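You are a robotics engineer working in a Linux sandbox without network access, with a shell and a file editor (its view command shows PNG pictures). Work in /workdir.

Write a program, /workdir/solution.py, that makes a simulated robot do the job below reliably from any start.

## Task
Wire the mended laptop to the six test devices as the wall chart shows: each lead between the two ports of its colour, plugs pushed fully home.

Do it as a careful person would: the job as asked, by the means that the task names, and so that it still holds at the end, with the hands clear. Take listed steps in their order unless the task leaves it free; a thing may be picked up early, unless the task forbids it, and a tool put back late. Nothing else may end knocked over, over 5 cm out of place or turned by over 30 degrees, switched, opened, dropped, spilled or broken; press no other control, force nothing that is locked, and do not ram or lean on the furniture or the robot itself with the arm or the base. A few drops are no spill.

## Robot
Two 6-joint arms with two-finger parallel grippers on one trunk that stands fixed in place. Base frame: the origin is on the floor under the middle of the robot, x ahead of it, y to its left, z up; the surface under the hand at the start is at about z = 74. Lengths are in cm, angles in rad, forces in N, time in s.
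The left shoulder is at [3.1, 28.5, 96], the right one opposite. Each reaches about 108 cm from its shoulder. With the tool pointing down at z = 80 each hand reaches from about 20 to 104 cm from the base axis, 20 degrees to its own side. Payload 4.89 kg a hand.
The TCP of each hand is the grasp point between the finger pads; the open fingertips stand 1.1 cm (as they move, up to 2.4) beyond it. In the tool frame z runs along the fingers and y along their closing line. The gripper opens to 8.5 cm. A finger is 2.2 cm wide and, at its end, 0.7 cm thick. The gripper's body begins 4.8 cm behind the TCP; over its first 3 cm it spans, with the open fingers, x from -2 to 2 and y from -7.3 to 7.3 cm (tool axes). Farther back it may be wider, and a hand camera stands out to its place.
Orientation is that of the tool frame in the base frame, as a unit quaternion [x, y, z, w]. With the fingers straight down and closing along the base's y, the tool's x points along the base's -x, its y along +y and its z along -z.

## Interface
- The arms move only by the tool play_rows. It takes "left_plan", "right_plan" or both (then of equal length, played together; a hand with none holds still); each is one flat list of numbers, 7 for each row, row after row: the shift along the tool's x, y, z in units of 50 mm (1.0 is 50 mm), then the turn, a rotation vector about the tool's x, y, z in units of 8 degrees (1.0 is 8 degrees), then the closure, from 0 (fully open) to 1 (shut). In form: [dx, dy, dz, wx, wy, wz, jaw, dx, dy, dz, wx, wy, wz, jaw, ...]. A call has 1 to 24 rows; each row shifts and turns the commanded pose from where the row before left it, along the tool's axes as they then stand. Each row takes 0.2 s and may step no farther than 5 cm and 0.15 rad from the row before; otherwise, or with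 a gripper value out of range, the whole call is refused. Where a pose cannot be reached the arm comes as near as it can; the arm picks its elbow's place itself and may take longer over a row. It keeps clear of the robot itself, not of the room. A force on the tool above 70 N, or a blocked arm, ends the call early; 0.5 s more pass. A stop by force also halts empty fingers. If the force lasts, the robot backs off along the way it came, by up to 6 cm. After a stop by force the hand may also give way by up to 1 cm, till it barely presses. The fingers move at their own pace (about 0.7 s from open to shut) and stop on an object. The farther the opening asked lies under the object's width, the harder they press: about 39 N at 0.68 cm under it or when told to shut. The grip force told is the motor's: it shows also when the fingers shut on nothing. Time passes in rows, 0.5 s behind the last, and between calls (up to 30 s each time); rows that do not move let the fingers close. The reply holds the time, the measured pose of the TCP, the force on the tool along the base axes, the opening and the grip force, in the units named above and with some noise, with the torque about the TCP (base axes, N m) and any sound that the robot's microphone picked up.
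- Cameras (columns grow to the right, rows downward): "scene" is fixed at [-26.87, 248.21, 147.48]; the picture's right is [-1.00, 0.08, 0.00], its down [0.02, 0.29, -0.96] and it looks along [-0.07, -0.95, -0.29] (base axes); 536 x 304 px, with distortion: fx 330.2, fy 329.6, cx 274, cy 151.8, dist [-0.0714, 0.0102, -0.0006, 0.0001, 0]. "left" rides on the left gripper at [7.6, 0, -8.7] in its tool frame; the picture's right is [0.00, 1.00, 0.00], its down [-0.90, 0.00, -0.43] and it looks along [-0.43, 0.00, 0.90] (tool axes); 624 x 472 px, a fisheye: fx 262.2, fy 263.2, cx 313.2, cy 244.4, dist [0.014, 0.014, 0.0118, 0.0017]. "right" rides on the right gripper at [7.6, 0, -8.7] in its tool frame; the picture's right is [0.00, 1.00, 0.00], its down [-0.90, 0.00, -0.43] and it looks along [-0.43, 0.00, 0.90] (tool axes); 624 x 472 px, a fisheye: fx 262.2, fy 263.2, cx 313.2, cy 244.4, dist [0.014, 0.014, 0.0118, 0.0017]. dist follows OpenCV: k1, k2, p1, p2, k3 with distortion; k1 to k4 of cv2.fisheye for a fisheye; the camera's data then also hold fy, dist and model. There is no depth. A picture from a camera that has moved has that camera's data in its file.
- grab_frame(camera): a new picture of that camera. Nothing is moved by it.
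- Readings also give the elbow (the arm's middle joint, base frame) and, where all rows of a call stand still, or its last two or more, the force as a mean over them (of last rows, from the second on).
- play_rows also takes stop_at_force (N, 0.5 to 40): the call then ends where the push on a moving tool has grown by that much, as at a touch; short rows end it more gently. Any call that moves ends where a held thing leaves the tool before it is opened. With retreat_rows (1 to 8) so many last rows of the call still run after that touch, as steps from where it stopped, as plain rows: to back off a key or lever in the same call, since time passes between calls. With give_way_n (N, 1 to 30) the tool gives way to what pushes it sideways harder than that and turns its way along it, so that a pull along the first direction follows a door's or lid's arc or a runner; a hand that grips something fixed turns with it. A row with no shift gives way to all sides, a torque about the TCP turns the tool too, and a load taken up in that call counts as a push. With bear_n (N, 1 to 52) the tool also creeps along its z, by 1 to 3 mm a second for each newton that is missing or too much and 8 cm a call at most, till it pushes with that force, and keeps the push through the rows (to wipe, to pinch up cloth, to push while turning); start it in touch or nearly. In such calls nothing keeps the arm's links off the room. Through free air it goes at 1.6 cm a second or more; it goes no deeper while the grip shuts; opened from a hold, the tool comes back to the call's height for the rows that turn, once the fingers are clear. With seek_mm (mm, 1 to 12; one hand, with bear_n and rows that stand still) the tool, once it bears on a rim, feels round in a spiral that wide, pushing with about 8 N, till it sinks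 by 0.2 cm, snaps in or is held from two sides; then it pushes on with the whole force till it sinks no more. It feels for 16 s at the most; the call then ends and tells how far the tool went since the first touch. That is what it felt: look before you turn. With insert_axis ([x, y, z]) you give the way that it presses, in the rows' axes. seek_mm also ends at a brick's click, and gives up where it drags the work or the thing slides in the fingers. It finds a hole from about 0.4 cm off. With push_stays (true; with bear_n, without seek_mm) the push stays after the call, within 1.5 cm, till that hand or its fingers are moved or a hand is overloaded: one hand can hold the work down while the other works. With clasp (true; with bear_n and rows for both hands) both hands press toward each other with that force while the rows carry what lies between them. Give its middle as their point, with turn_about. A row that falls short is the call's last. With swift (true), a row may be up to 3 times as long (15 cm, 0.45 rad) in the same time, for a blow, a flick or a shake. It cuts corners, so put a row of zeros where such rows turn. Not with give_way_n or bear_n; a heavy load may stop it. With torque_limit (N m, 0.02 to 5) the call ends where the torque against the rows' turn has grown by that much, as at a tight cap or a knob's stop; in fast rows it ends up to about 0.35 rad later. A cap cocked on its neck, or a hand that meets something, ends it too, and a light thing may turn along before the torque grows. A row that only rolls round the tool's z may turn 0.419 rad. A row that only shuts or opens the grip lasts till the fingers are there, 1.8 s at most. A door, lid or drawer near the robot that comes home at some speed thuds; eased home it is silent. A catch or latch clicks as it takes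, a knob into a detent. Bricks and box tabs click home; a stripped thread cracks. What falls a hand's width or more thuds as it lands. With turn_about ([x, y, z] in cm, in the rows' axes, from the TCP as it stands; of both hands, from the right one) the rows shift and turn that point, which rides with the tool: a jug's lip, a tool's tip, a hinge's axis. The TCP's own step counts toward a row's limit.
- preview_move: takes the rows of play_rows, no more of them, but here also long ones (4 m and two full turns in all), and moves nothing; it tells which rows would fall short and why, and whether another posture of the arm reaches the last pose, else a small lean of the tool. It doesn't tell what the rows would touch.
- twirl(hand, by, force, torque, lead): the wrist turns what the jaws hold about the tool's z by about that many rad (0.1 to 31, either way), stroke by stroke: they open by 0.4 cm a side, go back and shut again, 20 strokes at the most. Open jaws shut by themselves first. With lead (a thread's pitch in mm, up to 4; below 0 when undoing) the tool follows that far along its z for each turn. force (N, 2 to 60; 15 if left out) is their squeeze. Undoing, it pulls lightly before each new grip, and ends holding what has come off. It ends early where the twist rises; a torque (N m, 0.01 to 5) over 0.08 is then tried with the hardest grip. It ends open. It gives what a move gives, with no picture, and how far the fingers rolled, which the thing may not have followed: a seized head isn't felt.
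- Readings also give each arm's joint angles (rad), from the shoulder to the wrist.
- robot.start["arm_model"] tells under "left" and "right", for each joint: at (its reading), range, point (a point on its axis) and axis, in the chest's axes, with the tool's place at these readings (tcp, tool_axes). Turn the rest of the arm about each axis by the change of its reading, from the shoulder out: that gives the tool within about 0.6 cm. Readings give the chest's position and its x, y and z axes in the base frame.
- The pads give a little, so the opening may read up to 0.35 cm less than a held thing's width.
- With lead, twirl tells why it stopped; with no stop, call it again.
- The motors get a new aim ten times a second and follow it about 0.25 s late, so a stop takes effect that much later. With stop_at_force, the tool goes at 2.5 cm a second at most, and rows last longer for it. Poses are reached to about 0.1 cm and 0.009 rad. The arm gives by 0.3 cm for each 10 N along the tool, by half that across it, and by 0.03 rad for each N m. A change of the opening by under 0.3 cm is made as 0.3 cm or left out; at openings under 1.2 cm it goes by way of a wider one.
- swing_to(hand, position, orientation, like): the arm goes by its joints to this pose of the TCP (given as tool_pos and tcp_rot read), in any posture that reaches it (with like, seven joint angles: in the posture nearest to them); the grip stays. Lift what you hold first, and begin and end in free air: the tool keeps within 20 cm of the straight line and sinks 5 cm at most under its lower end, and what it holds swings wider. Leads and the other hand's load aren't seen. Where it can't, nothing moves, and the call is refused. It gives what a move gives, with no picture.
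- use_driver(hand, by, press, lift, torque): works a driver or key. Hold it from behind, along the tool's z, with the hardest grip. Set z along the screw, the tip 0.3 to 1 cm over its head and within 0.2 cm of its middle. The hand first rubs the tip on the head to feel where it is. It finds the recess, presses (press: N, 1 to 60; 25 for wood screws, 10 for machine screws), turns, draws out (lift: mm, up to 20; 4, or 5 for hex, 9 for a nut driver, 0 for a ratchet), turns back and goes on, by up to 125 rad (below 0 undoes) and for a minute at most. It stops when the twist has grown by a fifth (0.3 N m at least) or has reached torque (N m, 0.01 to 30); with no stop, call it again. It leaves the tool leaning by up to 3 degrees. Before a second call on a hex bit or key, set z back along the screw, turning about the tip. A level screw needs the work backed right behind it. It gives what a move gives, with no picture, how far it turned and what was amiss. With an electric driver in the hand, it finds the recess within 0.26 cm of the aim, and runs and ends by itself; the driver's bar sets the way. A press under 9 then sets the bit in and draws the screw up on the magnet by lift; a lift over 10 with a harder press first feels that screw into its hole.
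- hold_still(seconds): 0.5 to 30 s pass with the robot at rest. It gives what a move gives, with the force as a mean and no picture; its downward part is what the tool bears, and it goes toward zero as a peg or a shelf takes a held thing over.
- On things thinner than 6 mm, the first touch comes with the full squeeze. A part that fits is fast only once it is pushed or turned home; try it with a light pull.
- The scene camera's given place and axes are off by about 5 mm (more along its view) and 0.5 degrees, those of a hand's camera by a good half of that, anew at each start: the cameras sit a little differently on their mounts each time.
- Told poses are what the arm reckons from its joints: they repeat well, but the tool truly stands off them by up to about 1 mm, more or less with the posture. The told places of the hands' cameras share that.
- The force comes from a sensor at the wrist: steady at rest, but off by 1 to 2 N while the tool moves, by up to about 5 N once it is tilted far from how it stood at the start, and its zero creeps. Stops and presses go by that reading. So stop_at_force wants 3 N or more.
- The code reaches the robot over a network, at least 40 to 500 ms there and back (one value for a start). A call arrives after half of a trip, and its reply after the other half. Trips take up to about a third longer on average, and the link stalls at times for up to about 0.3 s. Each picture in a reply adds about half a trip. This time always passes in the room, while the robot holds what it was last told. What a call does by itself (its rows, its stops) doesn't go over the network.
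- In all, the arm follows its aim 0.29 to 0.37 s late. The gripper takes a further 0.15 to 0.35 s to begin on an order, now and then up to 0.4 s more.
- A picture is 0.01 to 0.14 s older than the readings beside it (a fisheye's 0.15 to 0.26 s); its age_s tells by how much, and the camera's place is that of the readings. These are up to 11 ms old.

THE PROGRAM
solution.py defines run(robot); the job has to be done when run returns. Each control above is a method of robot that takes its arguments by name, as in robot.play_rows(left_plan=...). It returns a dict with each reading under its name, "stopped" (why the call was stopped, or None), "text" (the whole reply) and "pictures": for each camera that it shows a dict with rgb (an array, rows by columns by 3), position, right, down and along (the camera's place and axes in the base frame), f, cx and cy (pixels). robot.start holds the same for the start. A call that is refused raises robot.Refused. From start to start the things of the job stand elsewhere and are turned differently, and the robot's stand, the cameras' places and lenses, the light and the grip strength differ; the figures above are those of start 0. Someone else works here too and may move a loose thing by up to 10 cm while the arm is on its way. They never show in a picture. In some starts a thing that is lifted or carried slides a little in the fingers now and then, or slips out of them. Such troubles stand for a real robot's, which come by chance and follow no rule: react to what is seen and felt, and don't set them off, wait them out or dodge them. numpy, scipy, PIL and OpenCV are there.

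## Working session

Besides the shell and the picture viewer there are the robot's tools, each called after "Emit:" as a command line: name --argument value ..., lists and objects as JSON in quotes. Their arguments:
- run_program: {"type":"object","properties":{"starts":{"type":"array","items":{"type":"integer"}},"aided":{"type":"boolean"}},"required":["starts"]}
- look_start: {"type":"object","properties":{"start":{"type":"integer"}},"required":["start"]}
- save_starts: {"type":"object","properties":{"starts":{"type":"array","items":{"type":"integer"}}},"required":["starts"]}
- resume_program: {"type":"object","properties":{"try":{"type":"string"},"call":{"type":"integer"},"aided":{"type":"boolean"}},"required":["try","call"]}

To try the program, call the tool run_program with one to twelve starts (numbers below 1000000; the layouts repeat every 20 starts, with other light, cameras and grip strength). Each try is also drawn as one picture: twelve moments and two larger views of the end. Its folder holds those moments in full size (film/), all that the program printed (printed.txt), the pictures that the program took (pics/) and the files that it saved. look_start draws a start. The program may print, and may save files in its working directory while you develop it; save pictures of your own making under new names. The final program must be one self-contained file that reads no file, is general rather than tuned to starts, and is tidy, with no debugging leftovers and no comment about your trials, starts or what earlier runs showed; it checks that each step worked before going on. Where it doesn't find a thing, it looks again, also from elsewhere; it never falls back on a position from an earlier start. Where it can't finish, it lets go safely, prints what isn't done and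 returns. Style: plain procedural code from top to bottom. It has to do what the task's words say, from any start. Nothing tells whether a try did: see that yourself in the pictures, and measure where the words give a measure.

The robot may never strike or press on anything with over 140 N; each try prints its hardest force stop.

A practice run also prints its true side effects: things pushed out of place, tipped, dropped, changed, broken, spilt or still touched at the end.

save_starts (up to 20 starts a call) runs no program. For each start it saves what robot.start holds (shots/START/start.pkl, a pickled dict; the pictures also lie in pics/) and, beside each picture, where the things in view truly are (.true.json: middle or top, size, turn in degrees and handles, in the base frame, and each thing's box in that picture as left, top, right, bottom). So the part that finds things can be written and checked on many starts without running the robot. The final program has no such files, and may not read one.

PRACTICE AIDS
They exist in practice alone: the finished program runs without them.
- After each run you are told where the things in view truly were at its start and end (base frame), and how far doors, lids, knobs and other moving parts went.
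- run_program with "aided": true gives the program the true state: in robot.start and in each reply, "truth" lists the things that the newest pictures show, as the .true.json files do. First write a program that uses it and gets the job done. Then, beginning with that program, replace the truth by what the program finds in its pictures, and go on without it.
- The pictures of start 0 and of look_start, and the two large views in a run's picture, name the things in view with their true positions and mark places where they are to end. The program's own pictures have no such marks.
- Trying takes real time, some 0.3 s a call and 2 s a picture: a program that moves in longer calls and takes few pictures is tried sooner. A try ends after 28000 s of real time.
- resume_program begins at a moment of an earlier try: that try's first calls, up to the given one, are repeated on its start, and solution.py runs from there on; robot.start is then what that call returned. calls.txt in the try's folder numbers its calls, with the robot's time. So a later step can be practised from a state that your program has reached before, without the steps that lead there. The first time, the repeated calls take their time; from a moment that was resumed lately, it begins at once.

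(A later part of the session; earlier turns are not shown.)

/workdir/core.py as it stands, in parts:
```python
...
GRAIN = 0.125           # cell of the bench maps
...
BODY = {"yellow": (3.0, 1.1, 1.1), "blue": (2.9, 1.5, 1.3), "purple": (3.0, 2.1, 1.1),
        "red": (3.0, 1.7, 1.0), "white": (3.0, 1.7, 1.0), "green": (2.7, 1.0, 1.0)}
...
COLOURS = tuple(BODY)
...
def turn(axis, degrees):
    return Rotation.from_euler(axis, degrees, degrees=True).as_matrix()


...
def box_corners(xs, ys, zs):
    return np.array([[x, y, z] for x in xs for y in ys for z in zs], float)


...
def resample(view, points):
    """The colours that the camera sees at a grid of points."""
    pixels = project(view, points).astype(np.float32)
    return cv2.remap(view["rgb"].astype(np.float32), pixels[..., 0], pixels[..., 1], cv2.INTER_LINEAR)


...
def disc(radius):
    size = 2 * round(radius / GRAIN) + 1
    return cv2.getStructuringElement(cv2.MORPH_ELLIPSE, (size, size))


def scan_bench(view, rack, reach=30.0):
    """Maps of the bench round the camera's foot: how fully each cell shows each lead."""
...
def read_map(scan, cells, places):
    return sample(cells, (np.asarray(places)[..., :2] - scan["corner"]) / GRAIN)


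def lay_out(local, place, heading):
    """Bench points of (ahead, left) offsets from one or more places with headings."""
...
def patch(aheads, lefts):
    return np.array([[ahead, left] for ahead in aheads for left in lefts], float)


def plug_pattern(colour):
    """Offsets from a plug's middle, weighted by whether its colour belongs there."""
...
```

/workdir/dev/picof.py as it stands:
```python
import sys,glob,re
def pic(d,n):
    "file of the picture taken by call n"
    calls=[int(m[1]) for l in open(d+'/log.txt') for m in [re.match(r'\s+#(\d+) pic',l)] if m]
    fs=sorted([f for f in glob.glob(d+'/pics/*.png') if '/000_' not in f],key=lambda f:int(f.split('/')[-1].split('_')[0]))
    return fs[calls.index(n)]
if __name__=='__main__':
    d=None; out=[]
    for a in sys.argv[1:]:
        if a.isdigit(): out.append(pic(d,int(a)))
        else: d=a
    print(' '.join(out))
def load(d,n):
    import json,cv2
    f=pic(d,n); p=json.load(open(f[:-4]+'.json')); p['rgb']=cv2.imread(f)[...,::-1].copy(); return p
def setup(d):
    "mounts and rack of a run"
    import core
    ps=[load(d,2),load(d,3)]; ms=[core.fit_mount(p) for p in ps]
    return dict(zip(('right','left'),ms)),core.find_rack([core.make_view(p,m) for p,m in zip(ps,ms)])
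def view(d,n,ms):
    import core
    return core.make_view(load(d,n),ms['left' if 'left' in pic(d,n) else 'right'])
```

View /workdir/v/m3.png

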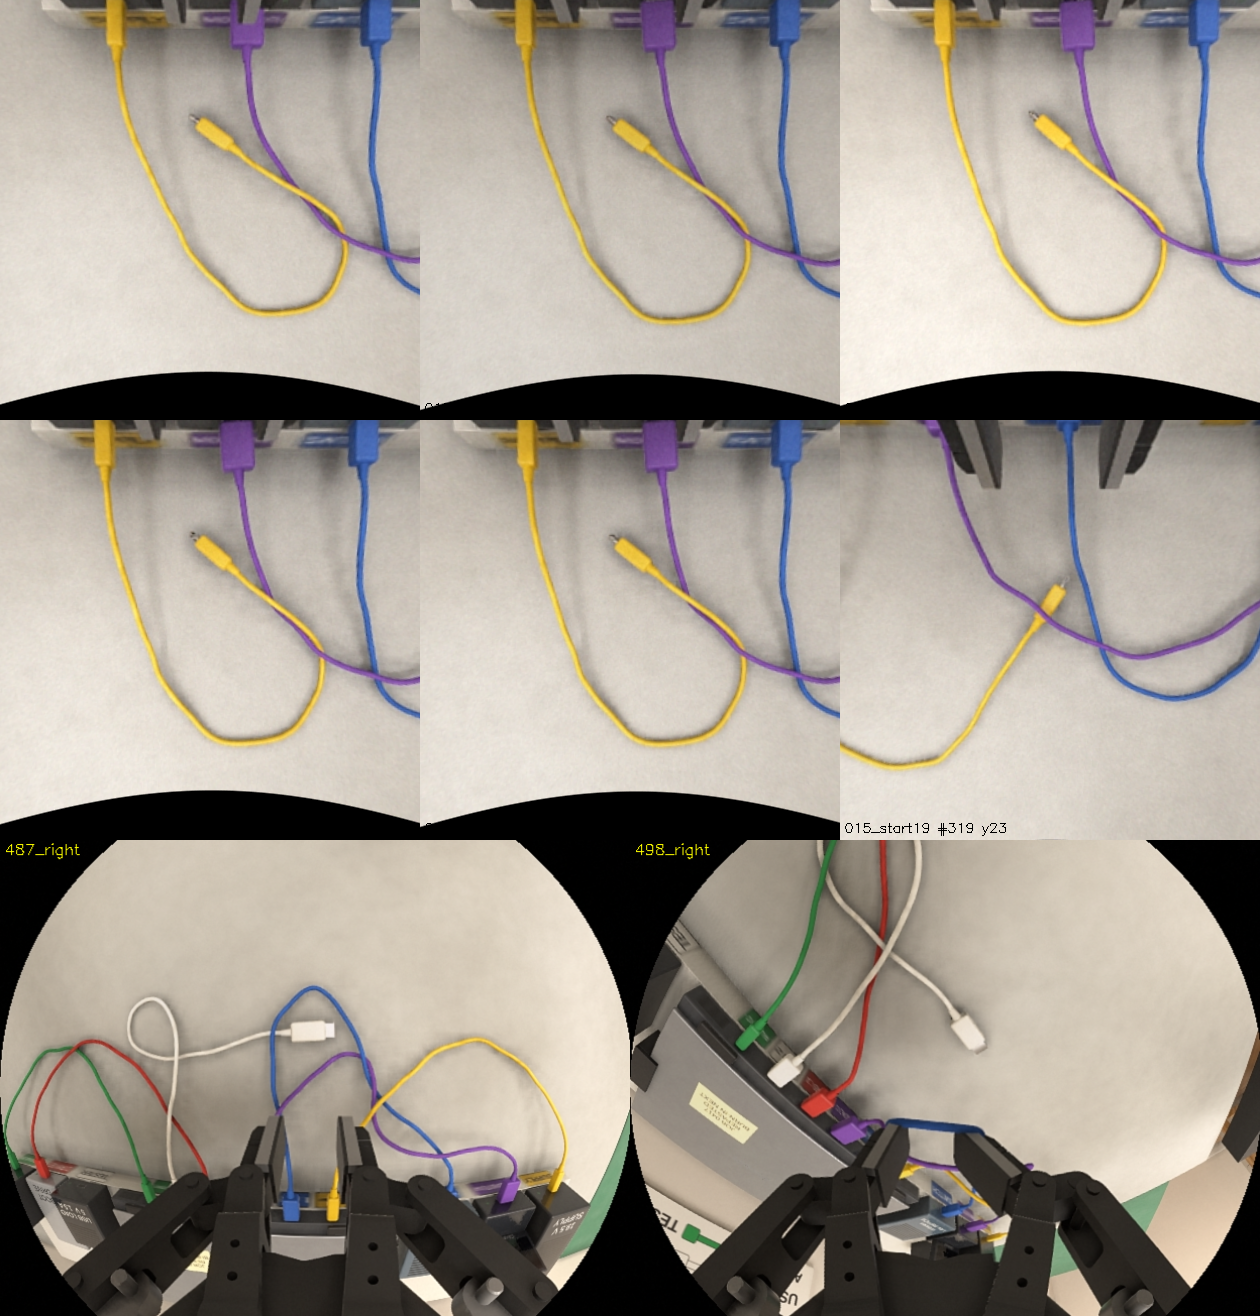

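```bash
cd /workdir && cat > dev/mk_scans.py <<'PY'
"collect bench pictures of runs with the colours still loose -> v/scans.pkl"
import sys,re,pickle; sys.path[:0]=['.','dev']
import numpy as np,core,picof
out=[]
for d in sys.argv[1:]:
    ms,rack=picof.setup(d); left={c:2 for c in core.COLOURS}; last=None; prev=set()
    for l in open(d+'/log.txt'):
        m=re.match(r'\s+#(\d+) pic',l)
        if m: last=int(m[1])
        m=re.match(r'> seat_plug \[\w+, port\((\w+)',l)
        if m: cur=m[1]
        if l.startswith('< seat_plug True'): left[cur]-=1
        if l.startswith(('< look_closely','  efforts')):
            key=(l[:60],sum(left.values()))
            if key in prev: continue
            prev.add(key)
            out.append((d,last,'close' if l[0]=='<' else 'over',dict(left),ms,rack))
pickle.dump(out,open('v/scans.pkl','wb')); print(len(out))
PY
python dev/mk_scans.py runs/015_start* runs/014_start*
cat > dev/t_len.py <<'PY'
import sys,pickle; sys.path[:0]=['.','dev']
from core import *
import picof
from multiprocessing import Pool
def cands(scan, colour):
    cells = cv2.GaussianBlur(scan["maps"][colour], (0, 0), 0.8)
    others = np.max([c for o,c in scan["maps"].items() if o!=colour],axis=0)
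    hidden = np.minimum(cv2.GaussianBlur(cv2.dilate(others,disc(GRAIN)),(0,0),0.8),1-cells)
    pattern, weights = plug_pattern(colour)
    def score(points):
        own=read_map(scan,cells,points)
        return own@weights+np.minimum(0.7*read_map(scan,hidden,points)@np.maximum(weights,0),0.22)
    thick = cv2.blur(cells, (7, 7))[::2, ::2]
    rows, columns = np.nonzero(thick > max(0.35, np.sort(thick, axis=None)[-1500]))
    places = scan["corner"] + 2 * GRAIN * np.c_[columns, rows]
    headings = np.arange(-180.0, 180.0, 15.0)
    scores = score(lay_out(pattern, places[:, None], headings[None]))
    plugs = []
    while len(plugs) < 3 and scores.size and scores.max() > 0.35:
        i, j = np.unravel_index(scores.argmax(), scores.shape)
        best = np.r_[places[i], headings[j]]
        for step in (0.12, 0.06, 0.03):
            trials = best + box_corners(*[np.arange(-2, 3)] * 3) * [step, step, 35 * step]
            fits = score(lay_out(pattern, trials[:, :2], trials[:, 2]))
            best = trials[fits.argmax()]
        ahead, left = turn("z", best[2])[:2, :2].T @ (places - best[:2]).T
        scores[(np.abs(ahead) < 3.0) & (np.abs(left) < BODY[colour][1] / 2 + 0.3)] = 0
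        if read_map(scan, scan["seen"], lay_out(pattern, best[:2], best[2])).mean() > 0.9:
            plugs.append((best,fits.max(),read_map(scan,cells,lay_out(pattern,best[:2],best[2]))@weights))
    return plugs
def job(e):
    d,n,kind,left,ms,rack=e
    v=picof.view(d,n,ms); scan=scan_bench(v,rack); out=[]
    for c in COLOURS:
        if not left[c]: continue
        for k,(b,f,s) in enumerate(cands(scan,c)):
            r=np.linalg.norm(b[:2]-scan['foot'])
            P=lay_out(patch(np.linspace(4.5,-4.5,90),np.linspace(3.5,-3.5,70)),b[:2],b[2]).reshape(90,70,2)
            im=resample(v,np.dstack([P,np.full((90,70),74.5)]))[...,::-1].astype(np.uint8)
            out.append((d,n,kind,c,k<left[c],f,s,r,im))
    return out
if __name__=='__main__':
    with Pool(8) as p: R=sum(p.map(job,pickle.load(open('v/scans.pkl','rb'))),[])
    pickle.dump(R,open('v/cands.pkl','wb')); print(len(R))
PY
nproc; time python dev/t_len.py; python - <<'PY'
import pickle,numpy as np,cv2
R=pickle.load(open('/workdir/v/cands.pkl','rb'))
R=[r for r in R if r[7]<24]
print(np.histogram([r[5] for r in R if r[4]],np.arange(.3,1.06,.05))[0]); print(np.histogram([r[5] for r in R if not r[4]],np.arange(.3,1.06,.05))[0])
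S=sorted([r for r in R if .5<r[5]<.76 and r[4]],key=lambda r:r[5]); print(len(S)); S=S[::max(1,len(S)//120)][:140]
T=[]
for r in S:
    im=cv2.copyMakeBorder(r[8],0,22,0,2,0); cv2.putText(im,f'{r[5]:.2f} {r[6]:.2f}',(0,99),0,.35,(255,255,255)); cv2.putText(im,f'{r[3][:3]} {r[7]:.0f}',(0,110),0,.35,(255,255,255)); T.append(im)
while len(T)%20: T.append(0*T[0])
cv2.imwrite('/workdir/v/m.png',np.vstack([np.hstack(T[i:i+20]) for i in range(0,len(T),20)]))
PY
```

```text
490
2
2853
[  0   5   9  18  13  14  18  39  89 179 431 484 104   4   0]
[  0 122 186 239 161  53  46  16   2   0   1   0   0   0   0]
208
real	1m15.376s
user	2m22.216s
sys	0m4.601s
```

View /workdir/v/m.png

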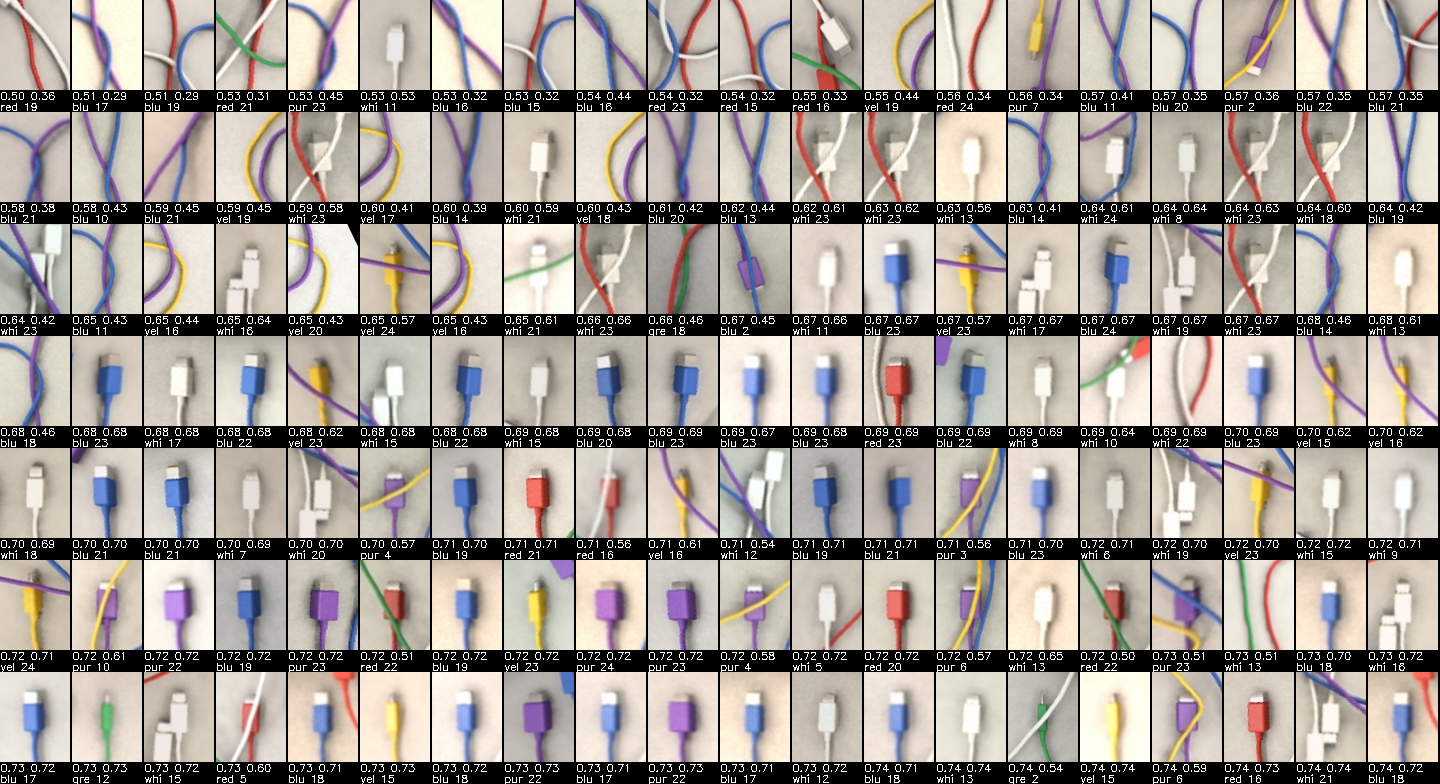

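```bash
cd /workdir && python - <<'PY'
p='dev/t_len.py'; s=open(p).read()
s=s.replace('''        return own@weights+np.minimum(0.7*read_map(scan,hidden,points)@np.maximum(weights,0),0.22)
''','''        own,onward=own[...,:len(weights)],own[...,len(weights):].max(axis=-1)
        return own@weights+np.minimum(0.7*read_map(scan,hidden,points[...,:len(weights),:])@np.maximum(weights,0),0.22)*np.clip(1-2*onward,0,1)-0.1*onward
''').replace('''    def score(points):''','''    fan=lay_out(patch((3.2,4.2),[0]),[0,0],np.arange(-36,37,6)).reshape(-1,2); strict=pattern; pattern=np.vstack([pattern,fan])
    def score(points):''').replace('read_map(scan,cells,lay_out(pattern,best[:2],best[2]))@weights','read_map(scan,cells,lay_out(strict,best[:2],best[2]))@weights').replace('scan["seen"], lay_out(pattern,','scan["seen"], lay_out(strict,').replace('Pool(8)','Pool(2)')
open(p,'w').write(s)
PY
time python dev/t_len.py; cat > dev/t_len2.py <<'PY'
import pickle,numpy as np,cv2
R=pickle.load(open('/workdir/v/cands.pkl','rb'))
R=[r for r in R if r[7]<24]
print(np.histogram([r[5] for r in R if r[4]],np.arange(.3,1.06,.05))[0]); print(np.histogram([r[5] for r in R if not r[4]],np.arange(.3,1.06,.05))[0])
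S=sorted([r for r in R if .42<r[5]<.66 and r[4]],key=lambda r:r[5]); print(len(S)); S=S[::max(1,len(S)//80)][:100]
S2=sorted([r for r in R if not r[4]],key=lambda r:-r[5])[:20]
T=[]
for r in S2+S:
    im=cv2.copyMakeBorder(r[8],0,22,0,2,0); cv2.putText(im,f'{r[5]:.2f} {r[6]:.2f}',(0,99),0,.35,(255,255,255)); cv2.putText(im,f'{r[3][:3]} {r[7]:.0f}',(0,110),0,.35,(255,255,255)); T.append(im)
while len(T)%20: T.append(0*T[0])
cv2.imwrite('/workdir/v/m.png',np.vstack([np.hstack(T[i:i+20]) for i in range(0,len(T),20)]))
PY
python dev/t_len2.py
```

```text
2343
[  0   5   5  10  14  11  15  38  89 173 431 481  98   3   0]
[  0 155 143  93  39  15  11   6   1   0   0   0   0   0   0]
56
real	1m31.196s
user	2m39.530s
sys	0m3.717s
```

View /workdir/v/m.png

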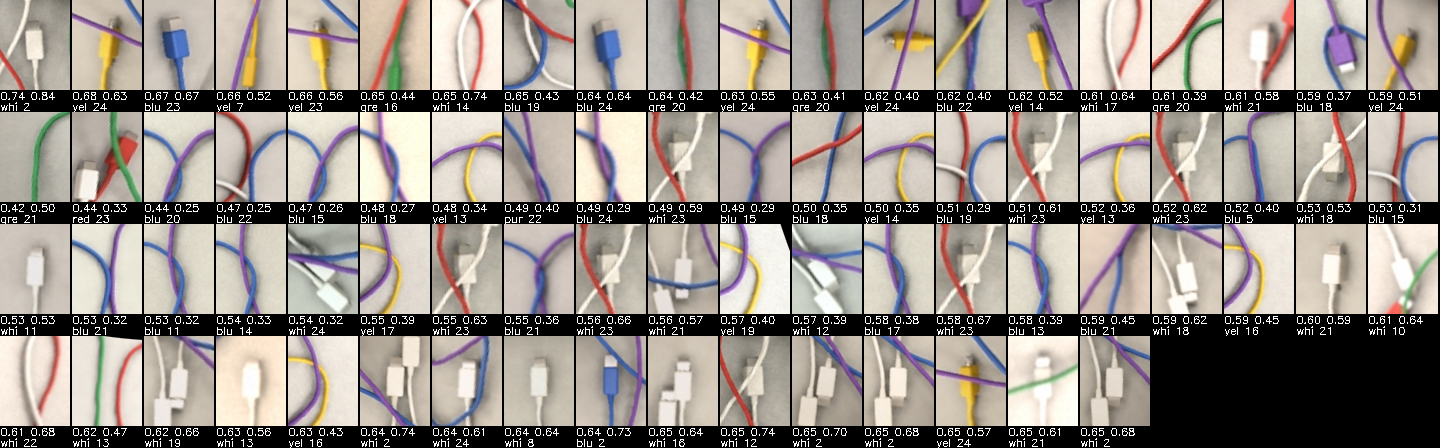

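```bash
cd /workdir && python - <<'PY'
import pickle,numpy as np,cv2
R=pickle.load(open('/workdir/v/cands.pkl','rb'))
S2=sorted([r for r in R if not r[4] and r[7]<24],key=lambda r:-r[5])[:12]
T=[]
for s in S2:
    rs=[r for r in R if r[:4]==s[:4]]
    print(s[0][5:],s[1],s[2],s[3],[(r[4],round(r[5],2),round(r[6],2),round(r[7])) for r in rs])
    col=[r[8] for r in rs]+[0*s[8]]*(3-len(rs)); T.append(np.vstack(col))
cv2.imwrite('/workdir/v/m.png',cv2.resize(np.hstack(T),None,fx=1.5,fy=1.5))
PY
```

```text
014_start3 203 close white [(True, np.float64(0.79), np.float64(0.6), 26), (False, np.float64(0.74), np.float64(0.84), 2), (False, np.float64(0.57), np.float64(0.35), 25)]
015_start13 250 close yellow [(True, np.float64(0.72), np.float64(0.71), 24), (False, np.float64(0.68), np.float64(0.63), 24), (False, np.float64(0.39), np.float64(0.47), 26)]
015_start7 111 close blue [(True, np.float64(0.76), np.float64(0.76), 17), (True, np.float64(0.69), np.float64(0.69), 23), (False, np.float64(0.67), np.float64(0.67), 23)]
015_start15 125 close yellow [(True, np.float64(0.89), np.float64(0.89), 2), (True, np.float64(0.93), np.float64(0.93), 7), (False, np.float64(0.66), np.float64(0.52), 7)]
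015_start13 261 close yellow [(True, np.float64(0.72), np.float64(0.7), 23), (False, np.float64(0.66), np.float64(0.56), 23), (False, np.float64(0.4), np.float64(0.47), 26)]
014_start4 100 close green [(True, np.float64(0.87), np.float64(0.87), 15), (False, np.float64(0.65), np.float64(0.44), 16), (False, np.float64(0.56), np.float64(0.36), 19)]
015_start7 178 close white [(True, np.float64(0.8), np.float64(0.7), 9), (False, np.float64(0.65), np.float64(0.74), 14), (False, np.float64(0.48), np.float64(0.32), 18)]
015_start10 276 close blue [(True, np.float64(0.85), np.float64(0.8), 2), (False, np.float64(0.65), np.float64(0.43), 19), (False, np.float64(0.48), np.float64(0.35), 9)]
015_start15 108 close blue [(True, np.float64(0.78), np.float64(0.78), 19), (True, np.float64(0.68), np.float64(0.68), 23), (False, np.float64(0.64), np.float64(0.64), 24)]
015_start17 72 over green [(True, np.float64(0.85), np.float64(0.67), 18), (False, np.float64(0.64), np.float64(0.42), 20), (False, np.float64(0.43), np.float64(0.51), 31)]
015_start13 239 close yellow [(True, np.float64(0.67), np.float64(0.57), 23), (False, np.float64(0.54), np.float64(0.32), 23), (False, np.float64(0.63), np.float64(0.55), 24)]
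015_start17 89 over green [(True, np.float64(0.85), np.float64(0.64), 18), (False, np.float64(0.63), np.float64(0.41), 20), (False, np.float64(0.44), np.float64(0.51), 31)]
```

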